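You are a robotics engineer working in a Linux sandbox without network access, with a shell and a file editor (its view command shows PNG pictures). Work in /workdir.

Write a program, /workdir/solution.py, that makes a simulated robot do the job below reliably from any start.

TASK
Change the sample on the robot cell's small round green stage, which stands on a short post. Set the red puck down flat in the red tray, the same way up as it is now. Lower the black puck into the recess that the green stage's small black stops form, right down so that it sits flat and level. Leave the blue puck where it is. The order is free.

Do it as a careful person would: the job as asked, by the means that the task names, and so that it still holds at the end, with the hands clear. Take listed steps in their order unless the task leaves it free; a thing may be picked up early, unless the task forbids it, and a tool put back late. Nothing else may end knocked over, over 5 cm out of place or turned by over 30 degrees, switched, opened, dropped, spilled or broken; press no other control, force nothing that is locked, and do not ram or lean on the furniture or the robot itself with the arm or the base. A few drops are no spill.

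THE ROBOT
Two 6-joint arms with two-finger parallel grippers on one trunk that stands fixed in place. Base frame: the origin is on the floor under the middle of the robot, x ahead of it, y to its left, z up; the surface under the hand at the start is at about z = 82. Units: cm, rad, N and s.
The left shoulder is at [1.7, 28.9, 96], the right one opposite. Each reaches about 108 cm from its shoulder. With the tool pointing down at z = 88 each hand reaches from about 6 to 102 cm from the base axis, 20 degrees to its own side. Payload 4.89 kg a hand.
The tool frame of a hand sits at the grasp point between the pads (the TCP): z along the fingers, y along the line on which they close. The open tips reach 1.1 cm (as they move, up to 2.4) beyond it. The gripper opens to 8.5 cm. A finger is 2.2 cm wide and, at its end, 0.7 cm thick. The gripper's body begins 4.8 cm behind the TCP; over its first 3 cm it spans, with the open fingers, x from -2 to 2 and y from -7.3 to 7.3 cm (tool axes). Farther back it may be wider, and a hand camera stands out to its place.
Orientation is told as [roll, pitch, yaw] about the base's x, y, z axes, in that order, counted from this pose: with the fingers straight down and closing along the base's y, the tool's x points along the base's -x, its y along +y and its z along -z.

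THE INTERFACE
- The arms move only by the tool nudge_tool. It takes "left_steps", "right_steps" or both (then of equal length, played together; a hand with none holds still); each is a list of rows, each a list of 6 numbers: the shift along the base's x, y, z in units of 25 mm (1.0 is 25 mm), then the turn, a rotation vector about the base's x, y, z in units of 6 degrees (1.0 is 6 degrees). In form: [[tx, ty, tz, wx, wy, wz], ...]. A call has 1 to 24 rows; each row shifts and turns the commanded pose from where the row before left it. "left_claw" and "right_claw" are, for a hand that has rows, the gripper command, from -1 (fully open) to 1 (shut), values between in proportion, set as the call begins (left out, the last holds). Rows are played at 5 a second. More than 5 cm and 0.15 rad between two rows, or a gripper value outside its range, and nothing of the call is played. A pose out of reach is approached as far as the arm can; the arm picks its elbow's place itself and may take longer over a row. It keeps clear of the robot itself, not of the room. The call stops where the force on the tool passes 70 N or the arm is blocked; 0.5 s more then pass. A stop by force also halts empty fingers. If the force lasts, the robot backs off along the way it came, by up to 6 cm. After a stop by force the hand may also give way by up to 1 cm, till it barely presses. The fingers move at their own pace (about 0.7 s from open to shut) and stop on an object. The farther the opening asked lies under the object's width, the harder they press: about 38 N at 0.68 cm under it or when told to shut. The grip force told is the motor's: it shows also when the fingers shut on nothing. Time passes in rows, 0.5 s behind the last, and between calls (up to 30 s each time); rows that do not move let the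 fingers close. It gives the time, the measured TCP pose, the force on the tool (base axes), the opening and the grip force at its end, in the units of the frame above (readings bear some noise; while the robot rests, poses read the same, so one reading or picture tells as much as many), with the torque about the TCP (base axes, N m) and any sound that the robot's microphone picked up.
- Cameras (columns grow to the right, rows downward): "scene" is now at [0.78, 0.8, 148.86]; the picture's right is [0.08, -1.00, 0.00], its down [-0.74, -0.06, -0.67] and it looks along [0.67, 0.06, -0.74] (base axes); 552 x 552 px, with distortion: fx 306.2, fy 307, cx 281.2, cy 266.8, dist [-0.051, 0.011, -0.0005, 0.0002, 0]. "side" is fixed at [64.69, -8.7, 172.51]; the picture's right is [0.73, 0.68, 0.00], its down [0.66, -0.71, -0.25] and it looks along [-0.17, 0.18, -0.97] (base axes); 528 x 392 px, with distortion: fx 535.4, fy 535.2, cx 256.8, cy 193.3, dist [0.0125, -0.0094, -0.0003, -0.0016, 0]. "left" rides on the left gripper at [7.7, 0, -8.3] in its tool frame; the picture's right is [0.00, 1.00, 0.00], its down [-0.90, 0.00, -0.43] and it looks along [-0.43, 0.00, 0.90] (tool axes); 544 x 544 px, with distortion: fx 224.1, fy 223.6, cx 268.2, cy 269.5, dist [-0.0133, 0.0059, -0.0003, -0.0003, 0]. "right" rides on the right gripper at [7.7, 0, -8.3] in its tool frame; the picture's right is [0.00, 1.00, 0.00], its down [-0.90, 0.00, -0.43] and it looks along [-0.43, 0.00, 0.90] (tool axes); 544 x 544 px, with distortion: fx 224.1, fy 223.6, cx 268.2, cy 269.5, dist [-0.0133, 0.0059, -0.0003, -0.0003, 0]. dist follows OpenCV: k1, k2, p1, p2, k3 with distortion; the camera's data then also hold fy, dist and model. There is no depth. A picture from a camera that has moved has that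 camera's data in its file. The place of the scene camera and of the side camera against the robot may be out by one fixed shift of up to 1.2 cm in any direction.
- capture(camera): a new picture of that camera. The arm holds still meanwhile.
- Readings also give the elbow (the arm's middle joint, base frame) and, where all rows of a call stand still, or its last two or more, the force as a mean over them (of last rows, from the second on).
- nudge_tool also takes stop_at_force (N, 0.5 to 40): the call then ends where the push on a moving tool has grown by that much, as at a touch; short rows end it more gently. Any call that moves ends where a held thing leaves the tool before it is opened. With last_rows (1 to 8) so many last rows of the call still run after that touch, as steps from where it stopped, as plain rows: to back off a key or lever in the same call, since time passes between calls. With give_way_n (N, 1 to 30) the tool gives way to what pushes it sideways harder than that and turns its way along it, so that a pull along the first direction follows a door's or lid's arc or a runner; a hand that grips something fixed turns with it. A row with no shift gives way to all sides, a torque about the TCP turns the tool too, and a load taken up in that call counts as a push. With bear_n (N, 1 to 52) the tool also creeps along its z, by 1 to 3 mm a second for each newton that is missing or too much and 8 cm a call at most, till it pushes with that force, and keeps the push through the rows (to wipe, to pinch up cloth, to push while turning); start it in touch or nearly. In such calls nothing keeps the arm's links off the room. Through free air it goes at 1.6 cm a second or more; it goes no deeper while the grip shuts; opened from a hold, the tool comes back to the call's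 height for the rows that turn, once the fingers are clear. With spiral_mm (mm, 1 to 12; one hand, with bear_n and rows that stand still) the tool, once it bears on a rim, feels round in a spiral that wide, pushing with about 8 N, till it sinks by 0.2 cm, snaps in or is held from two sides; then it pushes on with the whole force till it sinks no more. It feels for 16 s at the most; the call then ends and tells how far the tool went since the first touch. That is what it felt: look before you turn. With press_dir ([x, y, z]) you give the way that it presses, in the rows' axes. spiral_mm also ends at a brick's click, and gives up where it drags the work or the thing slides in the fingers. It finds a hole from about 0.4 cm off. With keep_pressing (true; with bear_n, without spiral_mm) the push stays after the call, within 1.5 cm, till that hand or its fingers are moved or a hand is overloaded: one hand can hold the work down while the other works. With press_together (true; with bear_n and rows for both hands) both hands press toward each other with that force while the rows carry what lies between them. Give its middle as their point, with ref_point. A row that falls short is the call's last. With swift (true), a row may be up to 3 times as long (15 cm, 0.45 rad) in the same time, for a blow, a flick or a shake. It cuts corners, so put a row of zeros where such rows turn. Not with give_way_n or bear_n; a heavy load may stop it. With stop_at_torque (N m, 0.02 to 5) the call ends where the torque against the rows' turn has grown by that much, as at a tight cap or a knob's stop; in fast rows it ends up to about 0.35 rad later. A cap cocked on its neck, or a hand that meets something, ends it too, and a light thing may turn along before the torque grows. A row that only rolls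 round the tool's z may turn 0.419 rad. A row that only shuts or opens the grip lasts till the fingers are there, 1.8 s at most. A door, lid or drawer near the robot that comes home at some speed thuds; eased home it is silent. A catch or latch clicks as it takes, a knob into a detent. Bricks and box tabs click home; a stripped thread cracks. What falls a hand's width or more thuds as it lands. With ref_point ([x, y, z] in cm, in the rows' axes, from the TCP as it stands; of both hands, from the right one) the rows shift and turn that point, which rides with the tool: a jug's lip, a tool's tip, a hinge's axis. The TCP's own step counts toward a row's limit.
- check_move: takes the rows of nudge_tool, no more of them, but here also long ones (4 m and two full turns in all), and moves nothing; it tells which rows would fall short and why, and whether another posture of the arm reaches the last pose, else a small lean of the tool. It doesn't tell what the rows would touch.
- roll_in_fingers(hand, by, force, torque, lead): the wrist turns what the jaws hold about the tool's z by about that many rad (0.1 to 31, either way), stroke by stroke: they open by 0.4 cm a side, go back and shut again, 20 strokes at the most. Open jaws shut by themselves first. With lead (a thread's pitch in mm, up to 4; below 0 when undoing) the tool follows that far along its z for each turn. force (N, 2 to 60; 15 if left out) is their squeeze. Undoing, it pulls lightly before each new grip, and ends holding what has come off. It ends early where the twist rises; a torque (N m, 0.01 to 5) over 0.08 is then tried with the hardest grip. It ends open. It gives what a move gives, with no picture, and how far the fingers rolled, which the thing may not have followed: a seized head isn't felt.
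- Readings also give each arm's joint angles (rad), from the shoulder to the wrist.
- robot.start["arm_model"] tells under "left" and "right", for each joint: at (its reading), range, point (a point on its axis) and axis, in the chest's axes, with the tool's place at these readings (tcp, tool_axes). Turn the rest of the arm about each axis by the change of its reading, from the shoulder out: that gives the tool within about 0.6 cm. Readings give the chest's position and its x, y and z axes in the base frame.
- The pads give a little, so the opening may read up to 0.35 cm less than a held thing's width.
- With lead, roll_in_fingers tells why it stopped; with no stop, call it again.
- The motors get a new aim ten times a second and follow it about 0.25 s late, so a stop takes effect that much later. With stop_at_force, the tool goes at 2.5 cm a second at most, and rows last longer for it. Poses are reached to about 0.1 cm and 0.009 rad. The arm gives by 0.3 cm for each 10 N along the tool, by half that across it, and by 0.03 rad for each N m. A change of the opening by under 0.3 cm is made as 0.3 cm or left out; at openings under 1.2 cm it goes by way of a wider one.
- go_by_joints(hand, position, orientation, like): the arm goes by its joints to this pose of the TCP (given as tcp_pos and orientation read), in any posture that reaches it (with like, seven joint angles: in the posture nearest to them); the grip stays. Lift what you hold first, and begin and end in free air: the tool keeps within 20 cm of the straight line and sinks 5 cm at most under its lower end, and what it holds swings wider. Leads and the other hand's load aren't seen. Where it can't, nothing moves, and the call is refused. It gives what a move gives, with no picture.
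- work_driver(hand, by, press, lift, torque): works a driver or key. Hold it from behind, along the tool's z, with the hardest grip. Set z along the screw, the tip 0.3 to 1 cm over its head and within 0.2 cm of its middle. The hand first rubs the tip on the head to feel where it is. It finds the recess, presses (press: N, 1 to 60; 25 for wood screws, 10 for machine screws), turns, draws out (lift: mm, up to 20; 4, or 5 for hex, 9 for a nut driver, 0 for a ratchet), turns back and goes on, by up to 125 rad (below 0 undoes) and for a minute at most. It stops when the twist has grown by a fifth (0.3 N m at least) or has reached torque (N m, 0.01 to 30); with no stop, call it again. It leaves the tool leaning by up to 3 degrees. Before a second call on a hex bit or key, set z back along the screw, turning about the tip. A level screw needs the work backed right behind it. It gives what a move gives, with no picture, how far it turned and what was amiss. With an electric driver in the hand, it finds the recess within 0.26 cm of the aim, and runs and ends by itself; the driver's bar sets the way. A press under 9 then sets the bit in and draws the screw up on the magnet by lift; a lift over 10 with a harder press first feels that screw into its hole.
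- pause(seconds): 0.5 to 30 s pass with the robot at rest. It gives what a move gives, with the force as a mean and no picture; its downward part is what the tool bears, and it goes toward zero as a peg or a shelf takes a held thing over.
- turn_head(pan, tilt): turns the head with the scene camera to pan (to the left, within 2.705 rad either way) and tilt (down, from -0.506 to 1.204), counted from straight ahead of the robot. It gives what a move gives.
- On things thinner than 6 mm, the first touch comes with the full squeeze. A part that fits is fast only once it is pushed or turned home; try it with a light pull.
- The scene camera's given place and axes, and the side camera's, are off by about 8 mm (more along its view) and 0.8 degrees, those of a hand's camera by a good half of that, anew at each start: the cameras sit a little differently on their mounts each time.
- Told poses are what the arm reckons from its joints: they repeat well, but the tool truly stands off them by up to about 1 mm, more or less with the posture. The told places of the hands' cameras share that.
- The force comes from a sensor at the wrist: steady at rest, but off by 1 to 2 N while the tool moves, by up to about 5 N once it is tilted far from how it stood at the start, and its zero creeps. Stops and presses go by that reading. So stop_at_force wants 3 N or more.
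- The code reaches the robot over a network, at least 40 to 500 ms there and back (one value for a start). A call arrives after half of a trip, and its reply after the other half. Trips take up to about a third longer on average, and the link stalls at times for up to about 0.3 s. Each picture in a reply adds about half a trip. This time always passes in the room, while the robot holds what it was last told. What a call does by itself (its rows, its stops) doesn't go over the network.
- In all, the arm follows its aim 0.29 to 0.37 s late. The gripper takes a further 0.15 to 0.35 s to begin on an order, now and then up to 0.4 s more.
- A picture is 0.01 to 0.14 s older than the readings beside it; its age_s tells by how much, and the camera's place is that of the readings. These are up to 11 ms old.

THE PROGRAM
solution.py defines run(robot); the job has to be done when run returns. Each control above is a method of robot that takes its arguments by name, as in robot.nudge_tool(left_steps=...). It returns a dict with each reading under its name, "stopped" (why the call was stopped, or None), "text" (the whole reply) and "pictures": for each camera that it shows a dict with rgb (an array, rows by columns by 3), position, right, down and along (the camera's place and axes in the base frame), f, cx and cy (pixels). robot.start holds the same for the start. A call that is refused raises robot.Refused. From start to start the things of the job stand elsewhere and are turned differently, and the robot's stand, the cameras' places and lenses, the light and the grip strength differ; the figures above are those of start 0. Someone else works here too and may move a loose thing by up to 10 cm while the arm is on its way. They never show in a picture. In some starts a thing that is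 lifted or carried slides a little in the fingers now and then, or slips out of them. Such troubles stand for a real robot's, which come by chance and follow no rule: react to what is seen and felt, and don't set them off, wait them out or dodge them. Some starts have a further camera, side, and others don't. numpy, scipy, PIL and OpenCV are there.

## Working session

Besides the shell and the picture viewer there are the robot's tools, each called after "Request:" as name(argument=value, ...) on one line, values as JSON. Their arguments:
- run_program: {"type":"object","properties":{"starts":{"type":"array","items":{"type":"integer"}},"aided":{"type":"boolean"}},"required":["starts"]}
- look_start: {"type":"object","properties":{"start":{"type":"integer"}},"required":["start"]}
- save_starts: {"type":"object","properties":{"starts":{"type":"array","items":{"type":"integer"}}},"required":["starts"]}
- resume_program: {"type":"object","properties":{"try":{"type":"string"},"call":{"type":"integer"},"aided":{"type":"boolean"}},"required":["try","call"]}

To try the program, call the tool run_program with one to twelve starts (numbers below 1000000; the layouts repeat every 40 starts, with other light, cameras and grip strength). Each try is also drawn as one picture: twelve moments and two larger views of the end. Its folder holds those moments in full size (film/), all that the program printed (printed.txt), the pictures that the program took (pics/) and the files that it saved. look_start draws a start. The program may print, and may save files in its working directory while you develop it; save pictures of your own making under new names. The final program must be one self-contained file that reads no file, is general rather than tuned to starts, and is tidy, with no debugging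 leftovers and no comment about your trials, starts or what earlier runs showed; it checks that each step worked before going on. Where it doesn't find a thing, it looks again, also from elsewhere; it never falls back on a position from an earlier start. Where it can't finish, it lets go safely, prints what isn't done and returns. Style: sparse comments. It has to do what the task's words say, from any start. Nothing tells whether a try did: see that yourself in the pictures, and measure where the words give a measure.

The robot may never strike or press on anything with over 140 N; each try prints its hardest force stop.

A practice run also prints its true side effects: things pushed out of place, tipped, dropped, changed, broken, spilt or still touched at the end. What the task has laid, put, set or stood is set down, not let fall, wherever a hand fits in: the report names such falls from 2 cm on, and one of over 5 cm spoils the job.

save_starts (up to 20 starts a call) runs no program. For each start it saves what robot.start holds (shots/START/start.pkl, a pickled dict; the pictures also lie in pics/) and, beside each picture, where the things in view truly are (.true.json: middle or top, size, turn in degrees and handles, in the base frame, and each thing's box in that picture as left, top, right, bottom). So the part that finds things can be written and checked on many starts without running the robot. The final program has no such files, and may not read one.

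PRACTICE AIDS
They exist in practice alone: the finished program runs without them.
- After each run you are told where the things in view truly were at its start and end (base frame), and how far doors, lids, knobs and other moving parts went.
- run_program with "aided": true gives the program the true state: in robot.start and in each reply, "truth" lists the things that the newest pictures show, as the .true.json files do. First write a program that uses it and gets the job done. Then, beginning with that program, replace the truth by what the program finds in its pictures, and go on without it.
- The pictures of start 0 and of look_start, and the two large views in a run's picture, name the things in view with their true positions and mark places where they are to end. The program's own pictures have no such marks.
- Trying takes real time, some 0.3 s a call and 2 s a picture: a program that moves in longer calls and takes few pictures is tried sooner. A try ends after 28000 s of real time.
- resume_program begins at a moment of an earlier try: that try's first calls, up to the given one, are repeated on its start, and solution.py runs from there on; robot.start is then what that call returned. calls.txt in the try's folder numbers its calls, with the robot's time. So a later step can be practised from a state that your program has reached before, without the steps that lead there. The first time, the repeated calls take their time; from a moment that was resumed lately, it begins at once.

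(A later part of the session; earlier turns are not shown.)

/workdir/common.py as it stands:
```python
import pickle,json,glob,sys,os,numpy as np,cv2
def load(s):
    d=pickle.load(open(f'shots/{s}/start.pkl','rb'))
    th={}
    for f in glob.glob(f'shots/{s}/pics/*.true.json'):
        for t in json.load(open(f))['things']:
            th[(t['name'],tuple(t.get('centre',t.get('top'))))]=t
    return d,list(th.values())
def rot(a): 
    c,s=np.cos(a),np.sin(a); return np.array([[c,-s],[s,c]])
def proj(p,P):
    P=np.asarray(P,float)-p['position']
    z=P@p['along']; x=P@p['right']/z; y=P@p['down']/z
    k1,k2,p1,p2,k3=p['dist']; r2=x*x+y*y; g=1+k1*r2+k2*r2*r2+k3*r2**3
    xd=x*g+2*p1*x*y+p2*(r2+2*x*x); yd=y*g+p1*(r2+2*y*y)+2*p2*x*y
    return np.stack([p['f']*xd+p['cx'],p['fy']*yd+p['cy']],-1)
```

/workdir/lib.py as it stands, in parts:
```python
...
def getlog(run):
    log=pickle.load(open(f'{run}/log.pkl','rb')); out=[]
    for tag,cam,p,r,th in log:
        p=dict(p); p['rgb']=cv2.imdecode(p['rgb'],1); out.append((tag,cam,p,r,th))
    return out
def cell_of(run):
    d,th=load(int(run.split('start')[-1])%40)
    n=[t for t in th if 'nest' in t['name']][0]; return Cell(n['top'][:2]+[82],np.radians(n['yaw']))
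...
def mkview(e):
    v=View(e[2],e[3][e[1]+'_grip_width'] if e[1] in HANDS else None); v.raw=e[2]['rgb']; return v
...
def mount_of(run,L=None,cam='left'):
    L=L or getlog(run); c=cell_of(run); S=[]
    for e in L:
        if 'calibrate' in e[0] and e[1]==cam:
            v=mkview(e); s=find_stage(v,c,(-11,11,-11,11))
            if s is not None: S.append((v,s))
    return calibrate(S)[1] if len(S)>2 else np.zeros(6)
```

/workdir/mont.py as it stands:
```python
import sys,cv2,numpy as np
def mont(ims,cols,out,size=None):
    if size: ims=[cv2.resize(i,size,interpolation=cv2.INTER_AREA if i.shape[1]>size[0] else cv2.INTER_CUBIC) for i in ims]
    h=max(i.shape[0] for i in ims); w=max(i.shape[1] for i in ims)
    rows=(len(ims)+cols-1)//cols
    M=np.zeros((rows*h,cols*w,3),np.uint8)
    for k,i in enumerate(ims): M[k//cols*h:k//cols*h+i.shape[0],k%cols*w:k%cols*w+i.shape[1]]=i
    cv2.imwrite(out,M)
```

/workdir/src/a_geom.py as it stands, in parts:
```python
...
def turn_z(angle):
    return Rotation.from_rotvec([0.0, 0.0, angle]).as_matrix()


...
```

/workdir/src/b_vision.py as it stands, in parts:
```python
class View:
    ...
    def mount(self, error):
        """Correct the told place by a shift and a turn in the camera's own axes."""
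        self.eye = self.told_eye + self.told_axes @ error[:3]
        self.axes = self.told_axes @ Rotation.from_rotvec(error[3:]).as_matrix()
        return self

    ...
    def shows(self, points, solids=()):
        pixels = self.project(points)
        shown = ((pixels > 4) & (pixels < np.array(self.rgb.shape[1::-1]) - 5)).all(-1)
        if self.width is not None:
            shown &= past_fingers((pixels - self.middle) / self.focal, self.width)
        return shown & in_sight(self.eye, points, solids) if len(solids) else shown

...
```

```bash
cd /workdir && cat src/b_vision.py
```

```text
class View:
    """One picture with its camera; width is the opening of the fingers that show in it."""

    def __init__(self, picture, width=None):
        self.told_eye = np.array(picture["position"], float)
        self.told_axes = np.stack([picture[k] for k in ("right", "down", "along")], 1)
        self.focal = np.array([picture["f"], picture.get("fy", picture["f"])])
        self.middle = np.array([picture["cx"], picture["cy"]])
        self.dist = picture.get("dist", np.zeros(5))
        self.width = width
        self.mount(np.zeros(6))
        rgb = np.asarray(picture["rgb"], np.float32) + 1
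        upper = rgb[:len(rgb) * 3 // 5:3, ::3].reshape(-1, 3)
        paleness = upper.min(1) / upper.max(1)
        self.rgb = rgb / np.median(upper[paleness >= np.median(paleness)], 0)
        self.images = {}

    def mount(self, error):
        """Correct the told place by a shift and a turn in the camera's own axes."""
        self.eye = self.told_eye + self.told_axes @ error[:3]
        self.axes = self.told_axes @ Rotation.from_rotvec(error[3:]).as_matrix()
        return self

    def excess(self, colour):
        weights = np.where(np.arange(3) == CHANNELS.index(colour), 1.0, -0.5).astype(np.float32)
        return cv2.GaussianBlur(self.rgb @ weights, (0, 0), 0.8)

    def image(self, colour):
        """A picture that is bright where things have this colour."""
        if colour not in self.images:
            rgb = cv2.GaussianBlur(self.rgb, (0, 0), 0.8)
            if colour == "black":
                tint = np.maximum(np.ptp(rgb, axis=2) - 0.25 * rgb.max(2), 0)
                self.images[colour] = -0.5 * np.log(rgb.max(2) + 6 * tint + 0.08)
            else:
                k = CHANNELS.index(colour)
                excess = rgb[..., k] - np.delete(rgb, k, 2).max(2)
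                self.images[colour] = np.sqrt(np.maximum(excess, 0) / np.maximum(rgb[..., k], 0.5) ** 0.5 + 0.05)
        return self.images[colour]

    def edges(self, blur):
        """Edges as vectors at twice their angle, and thin dark lines; both are evened out to a strength near 1."""
        if blur not in self.images:
            shade = cv2.GaussianBlur(2 * np.sqrt(self.rgb + 0.05), (0, 0), blur)
            gx, gy = (cv2.Sobel(shade, cv2.CV_32F, *order, scale=1 / 8) for order in ((1, 0), (0, 1)))
            twice, bend = ((gx + 1j * gy) ** 2).mean(2), cv2.Laplacian(shade.mean(2), cv2.CV_32F)
            size, around = np.sqrt(abs(twice)) + 1e-6, disc(2.5 * blur).astype(np.uint8)
            twice /= size * (cv2.dilate(size, around) + 0.006 / blur ** 0.5)
            self.images[blur] = np.dstack([twice.real, twice.imag]), bend / (cv2.dilate(abs(bend), around) + 0.015)
        return self.images[blur]

    def scale(self, point):
        return self.focal[0] / max((point - self.eye) @ self.axes[:, 2], 1.0)

    def centred(self, point):
        return unit(point - self.eye) @ self.axes[:, 2] > 0.85 and self.scale(point) > 8

    def project(self, points):
        local = (points - self.eye) @ self.axes
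        flat = np.clip(local[..., :2] / np.maximum(local[..., 2:], 0.01), -2, 2)
        x, y = flat[..., 0], flat[..., 1]
        k1, k2, p1, p2, k3 = self.dist
        r2 = x * x + y * y
        radial = 1 + r2 * (k1 + r2 * (k2 + r2 * k3))
        bent = np.stack([x * radial + 2 * p1 * x * y + p2 * (r2 + 2 * x * x),
                         y * radial + 2 * p2 * x * y + p1 * (r2 + 2 * y * y)], -1)
        return bent * self.focal + self.middle

    def shows(self, points, solids=()):
        pixels = self.project(points)
        shown = ((pixels > 4) & (pixels < np.array(self.rgb.shape[1::-1]) - 5)).all(-1)
        if self.width is not None:
            shown &= past_fingers((pixels - self.middle) / self.focal, self.width)
        return shown & in_sight(self.eye, points, solids) if len(solids) else shown

    def coloured(self, colour, points):
        rgb = sample(cv2.GaussianBlur(self.rgb, (0, 0), 1.5), self.project(points))
        tint = np.ptp(rgb, axis=-1) / (rgb.max(-1) + 0.15)
        return tint < 0.22 if colour == "black" else (tint > 0.22) & (rgb.argmax(-1) == CHANNELS.index(colour))


def past_fingers(slopes, width):
    across, down = abs(slopes[..., 0]), slopes[..., 1]
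    inner = width / 2 / 12.6
    return (down < 0.64) & ((down < 0.1 + 0.5 * np.maximum(across - inner - 0.15, 0)) | (across < inner + 0.12 * down - 0.02))


def sample(image, pixels):
    flat = pixels.reshape(-1, 2).astype(np.float32)
    padded = np.resize(flat, (len(flat) // 512 + 1, 512, 2))
    values = cv2.remap(image, padded, None, cv2.INTER_LINEAR, borderMode=cv2.BORDER_REPLICATE)
    return values.reshape(-1, *image.shape[2:])[:len(flat)].reshape(pixels.shape[:-1] + image.shape[2:])


def disc(radius, size=None):
    size = int(np.ceil(size or radius))
    return (np.hypot(*np.mgrid[-size:size + 1, -size:size + 1]) <= radius).astype(np.float32)


class TopView:
    """A picture redrawn on a level plane."""

    def __init__(self, view, cell, area, step, height, solids=()):
        self.step = step
        self.points = cell.points(area, step, height).reshape(len(np.arange(area[0], area[1], step)), -1, 3)
        self.view, self.pixels = view, view.project(self.points)
        self.valid = view.shows(self.points).astype(np.float32)
        if len(solids):
            free = in_sight(view.eye, self.points[::3, ::3], solids).repeat(3, 0).repeat(3, 1)
            self.valid *= free[:self.valid.shape[0], :self.valid.shape[1]]

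    def image(self, colour):
        return sample(self.view.image(colour), self.pixels)

    def mean(self, image, kernel):
        """Mean of the shown pixels under the kernel, and the share of it that is shown."""
        share, total = (cv2.filter2D(i, -1, kernel / kernel.sum(), borderType=cv2.BORDER_CONSTANT)
                        for i in (self.valid, image * self.valid))
        return total / np.maximum(share, 0.02), share

    def contrast(self, image, inner, near, far):
        inside, shown = self.mean(image, disc(inner / self.step))
        outside, around = self.mean(image, disc(far / self.step) - disc(near / self.step, far / self.step))
        return np.where((shown > 0.55) & (around > 0.25), inside - outside, 0)

    def peaks(self, score, floor, count, points=None):
        tops = (score > floor) & (score >= cv2.dilate(score, disc(2.0 / self.step).astype(np.uint8)))
        order = np.argsort(-score[tops])[:count]
        return list(zip(score[tops][order], (self.points if points is None else points)[tops][order]))


def stage_guesses(view, cell, area):
    """Round green patches at the height of the stage, best first."""
    top = TopView(view, cell, area, 0.4, STAGE_RISE)
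    green = top.contrast(np.minimum(top.image("green"), 0.65), STAGE_R, STAGE_R + 0.8, STAGE_R + 2.6)
    loaded = np.minimum(np.maximum(top.image("green"), top.image("red")), 0.65)
    filled = top.contrast(loaded, STAGE_R, STAGE_R + 0.8, STAGE_R + 2.6)
    return top.peaks(np.where(green > 0.02, green + filled, 0).astype(np.float32), 0.12, 3)


def slot_direction(views, cell):
    """The direction of the table's slots that points away from the robot."""
    angles = np.radians(np.arange(-90, 90, 0.25)) + np.arctan2(cell.foot[1], cell.foot[0])
    power = np.zeros(len(angles))
    for view in views:
        top = TopView(view, cell, (-24, 24, -24, 24), 0.5, 0.0)
        dark, offsets = top.image("black"), (top.points - cell.foot)[top.valid > 0]
        ripple = np.clip(dark - top.mean(dark, disc(SLOT_PITCH / 0.5))[0], -0.3, 0.3)[top.valid > 0]
        ripple *= np.maximum(1 - (offsets ** 2).sum(1) / 24 ** 2, 0)
        phase = (offsets @ heading(angles + np.pi / 2).T * 2 * np.pi / SLOT_PITCH).astype(np.float32)
        power += np.hypot(ripple @ np.cos(phase), ripple @ np.sin(phase))
    return angles[power.argmax()]


def cylinder_outline(radius, height):
    """Gives the silhouette, as points and tangents in the body's axes, for an eye in those axes."""
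    radial = ring(UP, 64)
    tangent = np.cross(UP, radial)

    def outline(eye):
        wall = radial @ eye > radius
        parts = []
        for end in (-1, 1):
            keep = wall != (end * eye[2] > height / 2)
            parts.append(np.c_[radial[keep] * radius + UP * end * height / 2, tangent[keep]])
        count = int(10 * height / radius * np.linalg.norm(unit(eye)[:2]))
        for k in np.flatnonzero(wall != np.roll(wall, 1)):
            heights = np.linspace(-height / 2, height / 2, count + 2)[1:-1, None]
            parts.append(np.c_[radial[k] * radius + UP * heights, np.tile(UP, (count, 1))])
        return np.hsplit(np.concatenate(parts), 2)
    return outline


def box_outline(half):
    def outline(eye):
        parts = []
        for k in range(3):
            i, j = (k + 1) % 3, (k + 2) % 3
            for a, b in grid([-1, 1], [-1, 1]):
                if (a * eye[i] > half[i]) != (b * eye[j] > half[j]) and half[k] > 2:
                    edge = np.zeros((int(4 * half[k]), 6))
                    edge[:, k] = np.linspace(0.5 - half[k], half[k] - 0.5, len(edge))
                    edge[:, i], edge[:, j], edge[:, 3 + k] = a * half[i], b * half[j], 1
                    parts.append(edge)
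        return np.hsplit(np.concatenate(parts), 2)
    return outline


def find_edges(image, pixels, normals, reach):
    """Where the image falls most steeply along each outward normal, and by how much."""
    offsets = np.arange(-reach - 0.5, reach + 1, 0.5)
    line_points = pixels[:, None] + normals[:, None] * offsets[:, None]
    fall = sample(image, line_points - 1.25 * normals[:, None]) - sample(image, line_points + 1.25 * normals[:, None])
    before, at, after = fall[:, :-2], fall[:, 1:-1], fall[:, 2:]
    merit = np.where((at >= before) & (at > after), at, 0) * np.exp(-0.7 * (offsets[1:-1] / reach) ** 2)
    rows, best = np.arange(len(pixels)), merit.argmax(1)
    before, at, after = before[rows, best], at[rows, best], after[rows, best]
    shift = offsets[1:-1][best] + np.clip(0.25 * (after - before) / np.maximum(2 * at - before - after, 1e-6), -0.5, 0.5)
    return pixels + normals * shift[:, None], np.where(merit[rows, best] > 0, at, 0)


def fit_outline(view, image, outline, place, start, spread, reaches, solids):
    """Pull a body's silhouette onto the edges of an image in which it is bright.

    place(values) gives the body's middle and axes, start and spread are the values' prior, and
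    reaches are the search lengths. Gives the values and the share of the silhouette on an edge.
    """
    values, spread = np.array(start), np.array(spread)

    def pixels_of(points, trial):
        middle, axes = place(trial)
        return view.project(middle + points @ axes.T)

    def misses(trial):
        return ((pixels_of(points, trial) - edges) * normals).sum(1)[falls > 0.04]

    for reach in reaches:
        middle, axes = place(values)
        points, tangents = outline((view.eye - middle) @ axes)
        shown = view.shows(middle + points @ axes.T, solids)
        if shown.sum() < 16:
            return values, 0.0
        points, pixels = points[shown], pixels_of(points[shown], values)
        normals = unit(pixels_of(points + 0.05 * tangents[shown], values) - pixels)[:, ::-1] * [1, -1]
        normals *= np.sign(((pixels - view.project(middle)) * normals).sum(1))[:, None]
        span = max(2.0, round(reach * view.scale(middle)))
        edges, falls = find_edges(image, pixels, normals, span)
        for tolerance in np.maximum(0.7, span * np.array([0.5, 0.3, 0.2, 0.15])):
            miss = misses(values)
            slopes = np.stack([misses(values + 0.01 * step) - miss for step in np.diag(spread)], 1) / 0.01
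            weights = 0.5 / (1 + (miss / tolerance) ** 2) ** 2
            system = slopes.T @ (slopes * weights[:, None]) + np.eye(len(values))
            values = values - spread * np.linalg.solve(system, slopes.T @ (weights * miss) + (values - start) / spread)
    return values, (abs(misses(values)) < 1.3).sum() / max(shown.sum(), 0.5 * len(shown))


def find_stage(view, cell, area):
    """The seat of the stage as this view sees it, or None."""
    for _, guess in stage_guesses(view, cell, area):
        seat, support = fit_outline(view, view.excess("green"), cylinder_outline(STAGE_R, STAGE_THICK),
                                    lambda values: (values - UP * STAGE_THICK / 2, np.eye(3)), guess, [2, 2, 0.7],
                                    (1.0, 0.8, 0.5, 0.2), Puck(guess + UP * PUCK_H / 2).solids())
        if support > 0.65 and abs(seat[2] - guess[2]) < 2.5:
            return seat
    return None


def calibrate(sightings):
    """The seat of the stage and the error in a hand camera's mount, from sightings from several sides."""
    seen = [(view, (seat - view.eye) @ view.axes) for view, seat in sightings]
    start = np.r_[sightings[-1][1][:2], TABLE_Z + STAGE_RISE, np.zeros(6)]

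    def misses(values):
        parts = [(values - start) / np.r_[9, 9, 0.03, [0.4] * 3, [0.006] * 3]]
        for view, local in seen:
            view.mount(values[3:])
            parts.append(((values[:3] - view.eye) @ view.axes - local) / [0.04, 0.04, 0.03 + (local[2] / 75) ** 2])
        return np.concatenate(parts)

    values = least_squares(misses, start, loss="soft_l1", x_scale="jac").x
    return values[:3], values[3:], np.sqrt(np.mean(misses(values)[len(start):] ** 2))


def fit_tray(view, guess, solids):
    values, support = fit_outline(view, view.image("red"), box_outline(np.r_[TRAY_HALF, TRAY_H / 2] - 0.05),
                                  lambda values: (np.r_[values[:2], guess.centre[2]], turn_z(values[2])),
                                  np.r_[guess.centre[:2], guess.yaw], [2, 2, 0.3], (1.5, 1.0, 0.5, 0.25), solids)
    return Tray(np.r_[values[:2], guess.foot[2]], values[2]), support - 0.25


def find_tray(view, cell, solids):
    top = TopView(view, cell, TABLE_AREA, 0.4, TRAY_H / 2, solids)
    red = np.clip((top.image("red") - 0.33) / 0.1, 0, 1) * top.valid
    offsets = grid(*[np.arange(-24, 25) * 0.4] * 2, [0])
    guesses = []
    for yaw in np.radians(np.arange(0, 180, 10)):
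        beyond = (abs(offsets @ turn_z(yaw))[:, :2] - TRAY_HALF).max(1).reshape(49, 49)
        inside, around = np.float32(beyond < 0), np.float32((beyond >= 0) & (beyond < 2))
        score = cv2.filter2D(2 * red - top.valid, -1, inside) - cv2.filter2D(red, -1, around)
        guesses += [(share, point, yaw) for share, point in top.peaks(score / inside.sum(), 0.2, 1)]
    guesses.sort(key=lambda guess: -guess[0])
    fits = [fit_tray(view, Tray(point - UP * TRAY_H / 2, cell.yaw + yaw), solids) for _, point, yaw in guesses[:2]]
    return max(fits, key=lambda fit: fit[1], default=(None, 0.0))


def puck_edges(eye, centres, axes):
    """The edges that the eye sees of each puck, with tangents and weights, and the ring on its near face."""
    way = eye - centres
    face = axes * np.sign((way * axes).sum(1, keepdims=True))
    radial = way - face * (way * face).sum(1, keepdims=True)
    off_axis = np.linalg.norm(radial, axis=1, keepdims=True)
    flank, slant = np.arccos(PUCK_R / np.maximum(off_axis, PUCK_R)), off_axis / np.linalg.norm(way, axis=1)[:, None]
    rim = np.linspace(-np.pi, np.pi, 32, endpoint=False) + 0 * flank
    angles = np.c_[rim, flank * np.linspace(-0.9, 0.9, 14), flank * np.repeat([-1, 1], 3)][..., None]
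    heights = np.r_[[1] * 32, [-1] * 14, [-0.6, 0.2, 0.6] * 2][:, None] * (PUCK_H / 2 - PUCK_BEVEL)
    radii = PUCK_R - np.r_[[1.5] * 46, [0.5] * 6][:, None] * PUCK_BEVEL
    outward = np.cos(angles) * unit(radial)[:, None] + np.sin(angles) * np.cross(face, unit(radial))[:, None]
    tangents = np.cross(face[:, None], outward)
    tangents[:, 46:] = face[:, None]
    far_rim = np.clip(4 * np.sqrt(np.maximum(1 - slant ** 2, 0)) - 0.6, 0.1, 1)
    weights = np.c_[np.where(abs(rim) < flank, 0.6 * slant, far_rim), np.tile(flank / 1.5, 14), np.tile(slant * flank, 6)]
    grooves = (centres + face * (PUCK_H / 2 - 0.02))[:, None] + outward[:, :32] * PUCK_RING
    return centres[:, None] + face[:, None] * heights + outward * radii, tangents, weights, grooves


def puck_merit(view, colour, centres, axes, blur, solids=()):
    """For each pose, how well the outline meets edges of all directions, and how clearly the ring shows."""
    points, tangents, weights, grooves = puck_edges(view.eye, centres, axes)
    edges, lines = view.edges(blur)
    pixels = view.project(points)
    wanted = -(unit(view.project(points + 0.05 * tangents) - pixels) @ [1, 1j]) ** 2
    found = sample(edges, pixels) @ [1, 1j]
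    hits = abs(found) * np.maximum((found * wanted.conj()).real / (abs(found) + 1e-6), 0) ** 3
    if colour == "black":
        dark, outward = view.image(colour), 1.5 * unit(pixels - view.project(centres)[:, None])
        hits *= np.where(sample(dark, pixels - outward) > sample(dark, pixels + outward), 1, 0.55)
    shown = view.shows(points, solids) * weights
    shown /= np.maximum(shown.sum(1), 0.75 * weights.sum(1))[:, None]
    outline = (hits * shown).sum(1)
    # Slots and corners match a round outline in two or four directions only.
    angular = sum(abs(((hits - outline[:, None]) * wanted ** order * shown).sum(1)) for order in (1, 2))
    return outline - 0.7 * angular, sample(lines, view.project(grooves)).mean(1)


def refine_puck(views, colour, puck, freedoms, steps, cost=None):
    """Climb to the best match along the freedoms, each a shift and a change of the axis."""
    state, span = np.r_[puck.centre, puck.axis], 2 if len(freedoms) < 5 else 1
    moves = grid(*[np.arange(-span, span + 1)] * len(freedoms)) @ freedoms
    for step in steps:
        trials = state + moves * step
        trials[:, 3:] = unit(trials[:, 3:])
        merit = -cost(trials) if cost else 0.0
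        for view in views:
            scale = view.scale(puck.centre)
            coarse = step * scale > 2
            outline, groove = puck_merit(view, colour, trials[:, :3], trials[:, 3:], 2.0 if coarse else 1.0)
            merit += (outline + groove * np.clip((scale - 7) / 10, 0, 0.5) * (not coarse)) / len(views)
        state = trials[merit.argmax()]
    return Puck(state[:3], state[3:]), merit.max()


def puck_match(view, colour, puck, solids):
    body = puck.centre + np.concatenate([ring(unit(view.eye - puck.centre), 12) * r for r in (0.6, 1.2)])
    coloured = view.coloured(colour, body).mean() > 0.6
    (outline,), (groove,) = puck_merit(view, colour, puck.centre[None], puck.axis[None], 1.0, solids)
    return (outline + 0.3 * max(groove - 0.1, 0) * (not puck.lying)) * coloured


def fit_puck(views, colour, guess, solids):
    """Refine a guess at a resting puck, and tell how well it matches."""
    freedoms = list(np.eye(6)[:2]) + [np.r_[0, 0, 0, 0.5 * np.cross(UP, guess.axis)]] * int(guess.tilt > 0.25)
    puck, _ = refine_puck(views, colour, guess, np.array(freedoms), (0.2, 0.12, 0.08, 0.05, 0.025))
    return puck, np.mean([puck_match(view, colour, puck, solids) for view in views])


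def measure_puck(views, colour, guesses, solids):
    """A puck's place and tilt from several views: resting on a face or on its side, unless they show otherwise."""
    steps = np.repeat([0.4, 0.22, 0.12, 0.06, 0.03], 3)
    fits = []
    for guess in guesses:
        freedoms = np.r_[np.eye(6)[:3], np.c_[np.zeros((2, 3)), 0.6 * np.array(rim_basis(guess.axis))]]
        fits += [refine_puck(views, colour, guess, freedoms, steps[first:]) for first in (0, 6)[:2 - bool(fits)]]
    free, _ = max(fits, key=lambda fit: fit[1])
    rest = Puck(np.r_[free.centre[:2], TABLE_Z], free.axis * (1 - UP if free.lying else UP))
    rest.centre[2] = floor_under(rest.centre[None], solids, free.centre[2] - 0.8)[0] + rest.half_height
    propped = abs(free.tilt - rest.tilt) * PUCK_R + free.centre[2] - rest.centre[2]
    return fit_puck(views, colour, free if propped > 0.4 * (1 + free.lying) else rest, solids)


def groove_share(view, centre, axis, radius):
    """How much of a circle near this one shows as a thin dark line."""
    shade = np.sqrt(view.rgb + 0.05).mean(2)
    centres = centre + grid(*[np.linspace(-0.16, 0.16, 9)] * 2) @ np.array(rim_basis(axis))
    inner, middle, outer = (sample(shade, view.project(centres[:, None] + ring(axis, 192) * (radius + by)))
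                            .reshape(-1, 12, 16).mean(2) for by in (-0.13, 0.0, 0.13))
    return (np.minimum(inner, outer) - middle > 0.016).mean(1).max()


def top_end(views, puck):
    """The direction of a puck's top: that face has a ring, and the groove round the wall is nearer the other."""
    axis, circle = puck.axis * (1 if puck.axis[2] >= 0 else -1), ring(puck.axis, 72)
    signs = []
    for view in views:
        lines, sight = view.edges(1.0)[1], unit(view.eye - puck.centre)
        if puck.tilt > 1.1:
            wall = puck.centre + circle[circle @ sight > 0.3] * PUCK_R
            low, high = (sample(lines, view.project(wall + axis * by)) for by in (-PUCK_GROOVE, PUCK_GROOVE))
            signs.append((low - high).sum())
        elif sight @ axis > 0.5:
            marked, plain = (groove_share(view, puck.centre + axis * PUCK_H / 2, axis, r) for r in (PUCK_RING, 1.1))
            signs.append(marked - plain - 0.17)
    return axis if sum(signs) >= 0 else -axis


def find_puck(views, colour, cell, solids, area, axes):
    """The best match in all views for a puck that rests on the table or on a low solid, with one of these axes."""
    top = TopView(views[0], cell, area, 0.3, 0.0)
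    floors = floor_under(top.points, solids, cell.seat[2])
    open_ground = gap(top.points + UP * PUCK_R, cell.fittings()) > 1.0
    flat, tumbled = [], []
    for axis in axes:
        shape = Puck(UP, axis)
        centres = np.dstack([top.points[..., :2], floors + shape.half_height])
        room, propped = gap(centres, solids), 0.2 < shape.tilt < 1.3
        likely = open_ground & (room > 1.1) & (room * propped < 2.4)
        for view in views:
            likely &= view.shows(centres) & view.coloured(colour, centres)
        score = np.float32(likely)
        for view in views:
            live = score > 0.08
            if live.any():
                parts = np.array_split(centres[live], live.sum() // 4000 + 1)
                merits = [puck_merit(view, colour, part, axis[None], 2.0)[0] for part in parts]
                score[live] = np.minimum(score[live], np.concatenate(merits))
        guesses = tumbled if shape.tilt > 0.2 else flat
        guesses += [(merit, Puck(centre, axis)) for merit, centre in top.peaks(score, 0.08, 8, centres)]
    tumbled.sort(key=lambda guess: -guess[0])
    pucks = [fit_puck(views, colour, guess, solids)[0] for _, guess in flat + tumbled[:20]]
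    fits = [(puck, min(puck_match(view, colour, puck, solids) for view in views)) for puck in pucks]
    return max(fits, key=lambda fit: fit[1], default=(None, 0.0))


def fit_held(view, frame, expected):
    """The puck in the fingers, in the tool frame: it may have slid and turned between the pads."""
    place, axes = frame
    before, side = expected.placed(place, axes), axes[:, 1]
    sight = unit(before.centre - view.eye)
    across, turn = np.cross(side, sight), np.cross(side, before.axis)
    pivot = -np.sign(sight @ before.axis) * PUCK_H / 2
    freedoms = np.array([np.r_[across, 0, 0, 0], np.r_[3 * sight, 0, 0, 0], 0.6 * np.r_[-pivot * turn, turn],
                         np.r_[0.5 * side, 0, 0, 0]])

    def cost(trials):
        shift = trials[:, :3] - before.centre
        odds = np.c_[shift @ np.cross(side, UP) / 0.25, np.maximum(shift[:, 2] / 0.25, -shift[:, 2] / 0.8),
                     np.linalg.norm(trials[:, 3:] - before.axis, axis=1) / 0.08]
        return np.log1p(odds ** 2) @ [0.025, 0.025, 0.06] + 0.01 * (shift @ side / 0.1) ** 2

    trials = np.r_[before.centre, before.axis] + grid(np.arange(-1.5, 1.5, 0.08), *[np.arange(-0.6, 0.61, 0.1)] * 2) @ freedoms[:3]
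    merit = puck_merit(view, None, trials[:, :3], unit(trials[:, 3:]), 2.0)[0] - cost(trials)
    starts = [before] + [Puck(trial[:3], trial[3:]) for trial in trials[np.argsort(-merit)[:3]]]
    puck, merit = max((refine_puck([view], None, start, freedoms, (0.05, 0.04, 0.025, 0.012), cost) for start in starts),
                      key=lambda fit: fit[1])
    held = puck.seen_from(place, axes)
    return Puck(held.centre * [1, 0, 1], held.axis), merit
```

```bash
cd /workdir && cat tplan3.py t13.py t14.py; cat src/d_spy.py; cat sm.py; ls src runs | head -70
```

```text
from lib import *
exec(compile(open('src/c_job.py').read(),'src/c_job.py','exec'))
class R: pass
def job_of(s):
    d,th=load(s); r=R(); r.start=d; j=Job(r); c=j.cell=cell_of(f'start{s}')
    j.things={'tray':Tray(c.foot+turn_z(c.yaw)@[-5.87,-14.9,0],c.yaw+np.pi/2),'blue':Puck(c.foot+turn_z(c.yaw)@[9.7,-16.4,1.25])}
    return j
def chain(j,col,p,verbose=True,hands=1):
    j.things[col]=p; out=[]
    for k in range(6):
        t=time.time(); m=j.plan(j.hand,col); out.append(m.price)
        if verbose: print(f'  {m.price:.2f} held {m.held.centre}{m.held.axis} take {m.take} put {m.put} {m.goal.axis} {time.time()-t:.1f}s')
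        if np.isinf(m.price) or any(np.allclose(g.centre,m.goal.centre) for g in j.goals(col)): break
        j.things[col]=m.goal
    return out
if __name__=='__main__':
    j=job_of(18); chain(j,'red',Puck(j.cell.seat+UP*1.25)); print()
    j.things['black']=Puck([84.9,-11.1,83.25]); chain(j,'red',Puck([72.53,-12.9,83.65],-UP)); print()
    j=job_of(17); j.things['black']=Puck([73.5,-18.6,83.25]); chain(j,'red',Puck([64.3,-23.5,84.4],[.96,-.28,0])); print()
    chain(j,'black',Puck([73.5,-18.6,83.25]))
from tplan3 import *
holds,prices=zip(*grips())
for s in map(int,sys.argv[1:]):
    j=job_of(s); c=j.cell; print(s,c.foot,np.degrees(c.yaw).round())
    XS=np.arange(-24,32,3)
    for Y in np.arange(8,-25,-4):
        row=[]
        for ax in (UP,heading(c.yaw+np.pi/2),heading(c.yaw+0.)):
            P=[Puck(c.foot+turn_z(c.yaw)@[X,Y+.5*(Y==-24),Puck(UP,ax).half_height],ax) for X in XS]
            free=[gap(p.centre[None],j.solids())[0]>1.9 for p in P]
            pr=np.min([(j.ways(h,'red',holds,P)[...,0]+np.array(prices)[:,None]).min(0) for h in (j.hand,j.spare)],0)
            row.append(''.join(' ' if not f else '.' if p<2.5 else 'o' if p<5 else 'x' if p<99 else '#' for f,p in zip(free,pr)))
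        print(f'{Y:4d}',' | '.join(row))
from tplan3 import *
j=job_of(31); p=Puck([98,-8.4,83.25]); S=j.solids()+[slab(82)]
for h in (j.hand,j.spare):
    R=[]
    for held,pr in grips():
        P=poses_for(held,p)
        if not len(P): continue
        P=h.unwind(P); room=np.min([h.clearance(raised(P,b),4.7,S,finger_balls(4),6.) for b in (0,2.5,5)],0)
        R+=list(zip(room,P))
    R.sort(key=lambda r:-r[0])
    for room,P in R[:8:2]:
        P=P[None]; A=tool_axes(P)[0]; G=gripper_balls(4.7); C,r=h.link_balls(P)
        pts=np.r_[P[0,:3]+G[:,:3]@A.T,C[0]]; rad=np.r_[G[:,3],r+.5]
        g=np.array([gap(pts,[s],rad) for s in S]); k,b=np.unravel_index(g.argmin(),g.shape)
        print(h.name,round(room,2),P[0],'reach',h.spare_reach(P),'solid',k,'ball',b,len(G),(pts[b]-j.cell.foot)@turn_z(j.cell.yaw),rad[b])


import pickle, functools, time
np.set_printoptions(precision=2, suppress=True, linewidth=200)
TRACE = []
class Spy:
    def __init__(self, robot):
        self.r, self.start, self.Refused, self.log, self.last, self.stack = robot, robot.start, robot.Refused, [], robot.start, ['']
    def note(self, *a): TRACE.append(f"{self.last['clock']:6.1f} " + ' ' * len(self.stack) + ' '.join(map(str, a)))
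    def __getattr__(self, name):
        def call(**kw):
            self.last = r = getattr(self.r, name)(**kw); h = 'right' if 'right_steps' in kw else 'left'
            extra = [l for l in r['text'].splitlines() if not l.startswith(('left', 'right', 'clock', 'chest', 'head')) and 'so far' not in l]
            self.note('.', name[:5], h[0], r[h + '_tcp_pos'], r[h + '_orientation'], r[h + '_grip_width'], r[h + '_grasp_force'], r[h + '_force'], extra or '')
            return r
        return call
    def capture(self, camera):
        if len(self.log) > 170: raise RuntimeError('picture budget')
        r = self.r.capture(camera=camera)
        p = dict(r['pictures'][camera]); p['rgb'] = cv2.imencode('.png', p['rgb'])[1]
        self.log.append(('/'.join(self.stack), camera, p, {k: v for k, v in self.last.items() if k != 'pictures'}, r.get('truth')))
        self.note('PIC', len(self.log) - 1, [(t['centre'], t['tilt']) for t in r.get('truth') or [] if 'workp' in t['name']])
        return r
def show(x):
    if isinstance(x, Puck): return f'Puck({x.centre},{x.axis})'
    if isinstance(x, Tray): return f'Tray({x.foot},{np.degrees(x.yaw):.1f})'
    if isinstance(x, Move): return f'{x.price:.2f} held {x.held.axis} take {x.take} put {x.put} {x.goal.axis}'
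    if isinstance(x, tuple): return '(' + ', '.join(map(show, x)) + ')'
    if isinstance(x, (float, np.floating)): return f'{x:.2f}'
    return 'view' if isinstance(x, View) else str(x)
def traced(f):
    @functools.wraps(f)
    def g(*a, **k):
        tag = f.__name__ + ''.join(':' + x for x in a if isinstance(x, str))
        SPY.stack.append(tag); t = time.process_time()
        try: r = f(*a, **k)
        except Trouble as e:
            SPY.stack.pop(); SPY.note(tag, 'TROUBLE', e); raise
        SPY.stack.pop(); SPY.note(tag, '->', show(r), f'[{time.process_time() - t:.1f}s]'); return r
    return g
for n in ('calibrate', 'fit_held', 'measure_puck', 'top_end'): globals()[n] = traced(globals()[n])
_fp, _ft = fit_puck, fit_tray
fit_puck = lambda *a, **k: (_fp if SPY.stack[-1].startswith('search') else traced(_fp))(*a, **k)
fit_tray = lambda *a, **k: (_ft if SPY.stack[-1].startswith('search') else traced(_ft))(*a, **k)
for n in ('find_cell', 'calibrate', 'search', 'anything_moved', 'carry', 'plan', 'approach', 'pick', 'place', 'in_place', 'recover', 'touch_down', 'let_go', 'draw_out'):
    if hasattr(Job, n): setattr(Job, n, traced(getattr(Job, n)))
_run = run
def run(robot):
    global SPY
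    SPY = Spy(robot)
    try: _run(SPY)
    finally:
        pickle.dump(SPY.log, open('log.pkl', 'wb')); open('trace.txt', 'w').write('\n'.join(TRACE))
import sys,re
for run in sys.argv[1:]:
    print('==',run); truth=''
    for l in open(run+'/trace.txt'):
        w=l.split(); l=re.sub(r'\s+',' ',l.strip()); l=re.sub(r' \[\d+\.\ds\]','',l).replace('-0. ','0 ').replace('. ',' ').replace('Puck','')
        if w[1]=='PIC': truth=l.split(' ',3)[3]; pic=w[2]; continue
        if w[1].startswith('measure_puck'):
            g=[float(x) for x in l.split('[')[1].split(']')[0].split()]; T=eval(truth)
            t=min(T,key=lambda t:sum((a-b)**2 for a,b in zip(t[0],g))) if T else None
            print(l.replace('measure_puck','M'),'pic',pic,'T',t)
        elif w[1]=='top_end': print('   top',l.split('->')[1])
        elif w[1]=='DROPPED': print(' '.join(w[:3]))
        elif 'TROUBLE' in l and w[1].split(':')[0] in('pick','place','in_place','calibrate','find_cell') and 'dropped' not in l: print(l[:150])
        elif w[1].startswith('approach') and 'TROUBLE' not in l: print(l[:110])
        elif w[1].startswith('draw_out'): print(l[:100])
        elif w[1]=='touch_down' and 'False' in l: print(l)
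        elif w[1].startswith('in_place') and 'True' in l: print(l)
runs:
003_start0
004_start22
005_start22
006_start0
006_start2
007_start1
007_start11
007_start12
007_start13
007_start14
007_start15
007_start3
007_start5
007_start6
007_start7
007_start8
007_start9
008_start16
008_start17
008_start18
008_start6
009_start16
009_start17
009_start18
009_start6
010_start16
010_start17
010_start18
011_start11
011_start18
011_start19
011_start4
012_start16
012_start3
013_start60
013_start61
013_start63
014_start61
015_start61
016_start61
017_start61
018_start61
019_start61
020_start60
020_start61
021_start60
022_start60
023_start60
024_start224
024_start225
024_start226
024_start227
024_start228
024_start229
024_start230
024_start231
024_start232
024_start233
024_start234
024_start235

src:
a_geom.py
b_vision.py
c_job.py
corner_tail.py
d_collect.py
d_drop.py
d_spy.py
```

```bash
cd /workdir && cat lib.py | head -50; python t14.py; ls runs/024_start231 runs/024_start231/film | head -30; cat pv.py
```

```text
from common import load
import pickle,time,sys,glob,json,os
from mont import mont
for f in ('a_geom','b_vision'): exec(compile(open(f'src/{f}.py').read(),f'src/{f}.py','exec'))
np.set_printoptions(precision=2,suppress=True,linewidth=200)
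def getlog(run):
    log=pickle.load(open(f'{run}/log.pkl','rb')); out=[]
    for tag,cam,p,r,th in log:
        p=dict(p); p['rgb']=cv2.imdecode(p['rgb'],1); out.append((tag,cam,p,r,th))
    return out
def cell_of(run):
    d,th=load(int(run.split('start')[-1])%40)
    n=[t for t in th if 'nest' in t['name']][0]; return Cell(n['top'][:2]+[82],np.radians(n['yaw']))
def frame_of(r,h='left'):
    return np.array(r[h+'_tcp_pos']),Rotation.from_euler('xyz',r[h+'_orientation']).as_matrix()@TOOL_DOWN
def crop(v,pt,half=4.5,size=160,gain=None):
    c=v.project(np.array(pt,float)); s=v.scale(pt)*half
    M=np.array([[size/2/s,0,size/2-c[0]*size/2/s],[0,size/2/s,size/2-c[1]*size/2/s]])
    im=cv2.warpAffine(v.raw,M,(size,size),flags=cv2.INTER_CUBIC)[...,::-1]
    return np.ascontiguousarray(im),M
def mkview(e):
    v=View(e[2],e[3][e[1]+'_grip_width'] if e[1] in HANDS else None); v.raw=e[2]['rgb']; return v
def black_of(e,cell):
    bl=cell.foot+turn_z(cell.yaw)@[9.7,-16.4,1.25]
    c=[t for t in e[4] or [] if 'workp' in t['name'] and abs(t['centre'][2]-83.2)<0.15 and np.linalg.norm(t['centre']-bl)>1]
    return np.r_[c[0]['centre'][:2],83.25] if c else None
def mount_of(run,L=None,cam='left'):
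    L=L or getlog(run); c=cell_of(run); S=[]
    for e in L:
        if 'calibrate' in e[0] and e[1]==cam:
            v=mkview(e); s=find_stage(v,c,(-11,11,-11,11))
            if s is not None: S.append((v,s))
    return calibrate(S)[1] if len(S)>2 else np.zeros(6)
left -1.02 [97.27 -7.79 85.32 -0.7   0.7 ] reach [0.71] solid 21 ball 1 27 [ 22.09 -16.79   4.92] 1.2
left -1.04 [97.45 -8.08 84.77 -0.52  0.7 ] reach [0.59] solid 21 ball 1 27 [ 21.58 -17.08   4.37] 1.2
left -1.09 [97.1  -8.07 85.32 -0.35  0.7 ] reach [0.64] solid 21 ball 1 27 [ 20.53 -17.2    4.92] 1.2
left -1.09 [96.86 -8.4  85.18 -0.    0.87] reach [0.25] solid 4 ball 14 27 [ 15.16 -27.44   8.45] 1.55
right -6.82 [97.01 -7.57 84.97  2.44 -1.05] reach [0.42] solid 9 ball 43 27 [-21.58 -34.55  16.5 ] 4.9
right -7.02 [97.34 -7.85 84.42  2.44 -1.05] reach [0.22] solid 9 ball 43 27 [-21.38 -34.71  15.74] 4.9
right -7.12 [97.13 -7.67 85.18  2.44 -0.87] reach [0.56] solid 9 ball 43 27 [-21.33 -35.92  19.94] 4.9
right -7.27 [97.42 -7.91 84.63  2.44 -0.87] reach [0.42] solid 9 ball 43 27 [-21.13 -36.05  19.3 ] 4.9
runs/024_start231:
calls.txt
film
film.png
log.pkl
pics
printed.txt
solution.py
trace.txt

runs/024_start231/film:
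00_0s.png
01_14s.png
02_30s.png
03_43s.png
04_54s.png
05_67s.png
06_72s.png
07_85s.png
08_95s.png
09_123s.png
10_147s.png
11_165s.png
from lib import *
run=sys.argv[1]; ims=[]
for f in sorted(glob.glob(run+'/pics/*.json')):
    j=json.load(open(f)); n=os.path.basename(f)
    if 'left' not in n and 'right' not in n: continue
    A=np.stack([j[k] for k in ('right','down','along')],1)@CAMERA_AXES.T; tcp=np.array(j['position'])-A@CAMERA_AT
    im=cv2.imread(f[:-5]+'.png')[140:400,140:400]; im=cv2.resize(im,(130,130),interpolation=cv2.INTER_AREA)
    cv2.putText(im,f'{n[:3]} {tcp[0]:.0f} {tcp[1]:.0f} {tcp[2]:.1f}',(2,11),0,.38,(0,255,255)); cv2.putText(im,f'{np.arccos(-unit(A[:,2])[2]):.2f}',(2,23),0,.38,(0,255,255)); ims.append(im)
mont(ims[int(sys.argv[2]):int(sys.argv[3])],12,'v/a1.png')
```

```bash
cd /workdir && python - <<'E'
from lib import *
import json,glob
for s in range(40):
    try:
        d,th=load(s); c=cell_of(f'start{s}')
    except Exception as e:
        print(s,e); continue
    if s==0: print(th)
    out=[]
    for t in (th.values() if isinstance(th,dict) else th):
        if 'workp' in t['name']:
            out.append(((np.array(t['centre'])-c.foot)@turn_z(c.yaw)).round(1)[:2].tolist())
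    print(s,c.foot[:2].round(0),np.degrees(c.yaw).round(),[o for o in out if abs(o[0])+abs(o[1])>1 and abs(o[0]-9.7)+abs(o[1]+16.4)>.7])
E
```

```text
[{'name': 'round workpiece', 'centre': [71.0, 4.8, 91.2], 'size': [4.0, 4.0, 2.5], 'yaw': -5.0, 'tilt': 0, 'foot_top_z': [90.0, 92.5], 'box': [208, 325, 229, 347]}, {'name': 'reject tray', 'top': [63.9, -9.6, 82.4], 'size': [13.0, 7.5], 'yaw': 85.0}, {'name': 'round workpiece', 'centre': [73.8, -2.2, 83.2], 'size': [4.0, 4.0, 2.5], 'yaw': 18.0, 'tilt': 0, 'foot_top_z': [82.0, 84.5], 'box': [189, 313, 207, 331]}, {'name': 'first cell pick-up nest', 'top': [71.0, 4.8, 90.0], 'size': [4.6, 4.6], 'yaw': -5.0}, {'name': 'reject tray', 'centre': [63.9, -9.6, 83.2], 'size': [14.0, 8.5, 2.5], 'yaw': 85.0, 'tilt': 0, 'foot_top_z': [82.0, 84.5], 'box': [124, 267, 193, 308]}, {'name': 'round workpiece', 'centre': [79.2, -12.4, 83.2], 'size': [4.0, 4.0, 2.5], 'yaw': 20.0, 'tilt': 0, 'foot_top_z': [82.0, 84.5]}, {'name': 'first cell emergency stop', 'centre': [30.3, 9.0, 78.8], 'handles': [[30.3, 9.0, 79.4]], 'moves': 'slides', 'axis': [0.0, 0.0, -1.0], 'now': 0.0, 'shut_open': [0.0, 1.0], 'box': [222, 106, 244, 132]}, {'name': 'first cell teach button', 'centre': [35.0, 16.9, 76.5], 'handles': [[35.0, 16.9, 77.0]], 'moves': 'slides', 'axis': [0.0, 0.0, -1.0], 'now': -0.0, 'shut_open': [0.0, 0.4], 'box': [271, 143, 281, 154]}, {'name': 'first cell master button', 'centre': [36.6, 8.5, 76.5], 'handles': [[36.6, 8.5, 77.0]], 'moves': 'slides', 'axis': [0.0, 0.0, -1.0], 'now': -0.0, 'shut_open': [0.0, 0.4], 'box': [229, 152, 239, 163]}]
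0 [71.  5.] -5.0 [[3.4, -6.7]]
1 [73.  0.] 1.0 [[10.6, -7.6]]
2 [72. 16.] 3.0 [[14.2, -23.6]]
3 [75.  7.] 4.0 [[4.9, -24.1]]
4 [74.  3.] 5.0 [[11.1, -8.7]]
5 [72.  6.] 4.0 [[11.6, -8.5]]
6 [74. -8.] -5.0 [[3.2, -7.6]]
7 [72.  1.] -3.0 [[9.8, -24.0]]
8 [86.  5.] -46.0 [[6.3, -9.8]]
9 [ 72. -12.] -5.0 [[2.9, -9.7]]
10 [71.  3.] 4.0 [[3.2, -12.8]]
11 [78. -2.] 6.0 [[4.4, -6.9]]
12 [78. -4.] 4.0 [[10.3, -7.6]]
13 [74. 16.] 3.0 [[15.7, -23.1]]
14 [72.  1.] -2.0 [[10.5, -23.6]]
15 [77.  5.] 6.0 [[13.8, -6.6]]
16 [74. 10.] 6.0 [[7.4, -9.6]]
17 [ 70. -10.] -5.0 [[4.6, -8.1]]
18 [76. -2.] 3.0 [[8.1, -9.6]]
19 [74. -5.] -5.0 [[2.8, -22.7]]
20 [70. -3.] -4.0 [[2.4, -12.5]]
21 [68. -2.] -1.0 [[6.5, -7.5]]
22 [68. 14.] -5.0 [[11.3, -6.8]]
23 [71. -3.] -1.0 [[7.2, -9.4]]
24 [69.  5.] 1.0 [[9.9, -8.2]]
25 [70.  8.] 1.0 [[5.9, -6.7]]
26 [72. -6.] -4.0 [[12.3, -8.1]]
27 [70. 11.] 1.0 [[3.9, -9.1]]
28 [71.  5.] 2.0 [[13.2, -23.3]]
29 [72. -7.] -5.0 [[12.9, -8.4]]
30 [75. 13.] -7.0 [[8.1, -23.4]]
31 [76. 13.] -1.0 [[16.2, -23.1]]
32 [73. -5.] 0.0 [[3.1, -7.0]]
33 [70. 12.] -5.0 [[6.6, -22.4]]
34 [70.  0.] 1.0 [[7.4, -8.7]]
35 [71. 12.] -5.0 [[4.7, -23.2]]
36 [73. -8.] -1.0 [[9.5, -8.2]]
37 [72. -2.] 2.0 [[8.2, -9.2]]
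38 [76. 13.] 6.0 [[5.7, -23.7]]
39 [72.  4.] 4.0 [[14.6, -23.7]]
```

```bash
cd /workdir && cat > t15.py <<'E'
from lib import *
run='runs/024_start231'; L=getlog(run); c=cell_of(run); m=mount_of(run,L)
for i,e in enumerate(L):
    v=mkview(e).mount(m); print(i,e[0][-40:],((v.eye-c.foot)@turn_z(c.yaw)).round(0))
E
python t15.py | tail -32
```

```text
0 /find_cell [-37.  -7.  46.]
1 /calibrate [-4. -2. 39.]
2 /calibrate [-2.  2. 31.]
3 /calibrate [ 0. -1. 26.]
4 /calibrate [-1.  0. 25.]
5 /pick:red/approach:red [ 5.  7. 25.]
6 /place/carry [  2. -14.  18.]
7 /place/touch_down [  2. -14.  14.]
8 /place/touch_down [  2. -14.  13.]
9 /in_place:red [ 1. -9. 15.]
10 /in_place:red [-14. -18.  15.]
11 /in_place:red [ -6. -24.  15.]
12 /pick:black/approach:black [ 17. -25.  20.]
13  [  6. -13.  24.]
14  [  4. -15.  24.]
15  [  5. -16.  24.]
16 /in_place:red [ -6. -23.  16.]
17 /in_place:red [-8. -6. 15.]
18 /in_place:red [-16. -15.  14.]
```

View /workdir/runs/024_start231/film/09_123s.png

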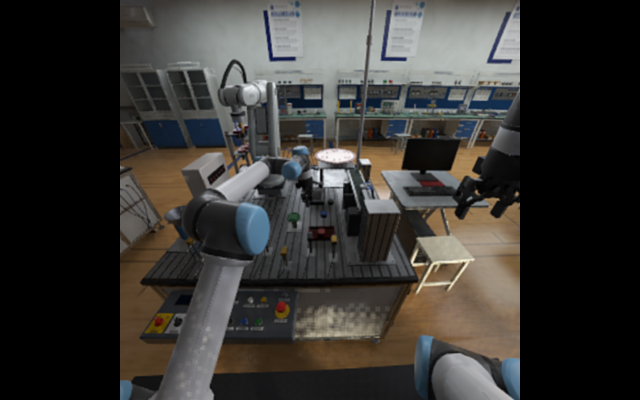

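```bash
cd /workdir && cat > t15.py <<'E'
from lib import *
out=[]
for run in sorted(glob.glob('runs/02[34]*'))+sorted(glob.glob('runs/01[012]*')):
    if not os.path.exists(run+'/log.pkl'): continue
    try: L=getlog(run)
    except Exception as ex: continue
    c=cell_of(run); m=None
    for i,e in enumerate(L):
        v=mkview(e); p=c.foot+turn_z(c.yaw)@[22,-17,2]
        if v.shows(p[None])[0] and np.linalg.norm(v.eye-p)<21 and e[1]=='left':
            if m is None: m=mount_of(run,L)
            v.mount(m); print(len(out),run,i,((v.eye-c.foot)@turn_z(c.yaw)).round(0)); out.append((e[2],m,c.foot,c.yaw))
pickle.dump(out,open('pend.pkl','wb'))
E
python t15.py | tail -50
```

```text
7 runs/011_start4 135 [  7. -12.  13.]
8 runs/011_start4 142 [ 8. -9. 14.]
9 runs/011_start4 146 [ 9. -9. 14.]
10 runs/011_start4 148 [  7. -14.  11.]
11 runs/011_start4 158 [11. -7. 15.]
12 runs/011_start4 178 [  8. -11.  15.]
13 runs/011_start4 186 [  6. -12.  13.]
14 runs/011_start4 187 [  6. -14.  14.]
15 runs/011_start4 216 [  8. -10.  14.]
16 runs/011_start4 218 [11. -7. 14.]
17 runs/011_start4 219 [  8. -12.  12.]
18 runs/011_start4 222 [  6. -14.  12.]
19 runs/011_start4 223 [ 8. -9. 14.]
20 runs/011_start4 232 [ 9. -9. 16.]
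21 runs/011_start4 244 [ 9. -9. 15.]
22 runs/011_start4 252 [  6. -13.  12.]
23 runs/011_start4 258 [  8. -10.  15.]
24 runs/011_start4 273 [  8. -11.  15.]
25 runs/011_start4 285 [  7. -12.  12.]
26 runs/011_start4 294 [  7. -14.  12.]
27 runs/011_start4 323 [  8. -11.  15.]
28 runs/011_start4 326 [  8. -13.  12.]
29 runs/011_start4 345 [  7. -11.  14.]
30 runs/011_start4 351 [11. -7. 15.]
31 runs/011_start4 355 [  7. -13.  12.]
32 runs/011_start4 365 [  5. -15.  14.]
33 runs/011_start4 371 [ 9. -9. 14.]
34 runs/011_start4 375 [ 9. -8. 13.]
35 runs/011_start4 378 [  8. -12.  13.]
36 runs/011_start4 382 [  6. -14.  14.]
37 runs/011_start4 398 [  7. -12.  12.]
38 runs/011_start4 399 [  7. -13.  11.]
39 runs/011_start4 402 [ 9. -9. 15.]
40 runs/011_start4 406 [10. -6. 14.]
41 runs/011_start4 411 [  7. -12.  12.]
42 runs/011_start4 422 [ 9. -9. 13.]
43 runs/011_start4 428 [  7. -12.  15.]
44 runs/011_start4 436 [  6. -12.  13.]
45 runs/011_start4 448 [  6. -14.  13.]
46 runs/012_start16 54 [ 11. -11.  17.]
47 runs/012_start16 55 [14. -6. 15.]
48 runs/012_start16 63 [  7. -15.  17.]
49 runs/012_start16 118 [  6. -14.  16.]
50 runs/012_start16 135 [19. -8. 20.]
51 runs/012_start16 162 [14. -8. 14.]
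52 runs/012_start16 166 [12. -8. 17.]
53 runs/012_start3 82 [18. -2. 15.]
54 runs/012_start3 83 [18. -2. 14.]
55 runs/012_start3 84 [19. -2. 15.]
56 runs/012_start3 85 [18. -2. 14.]
```

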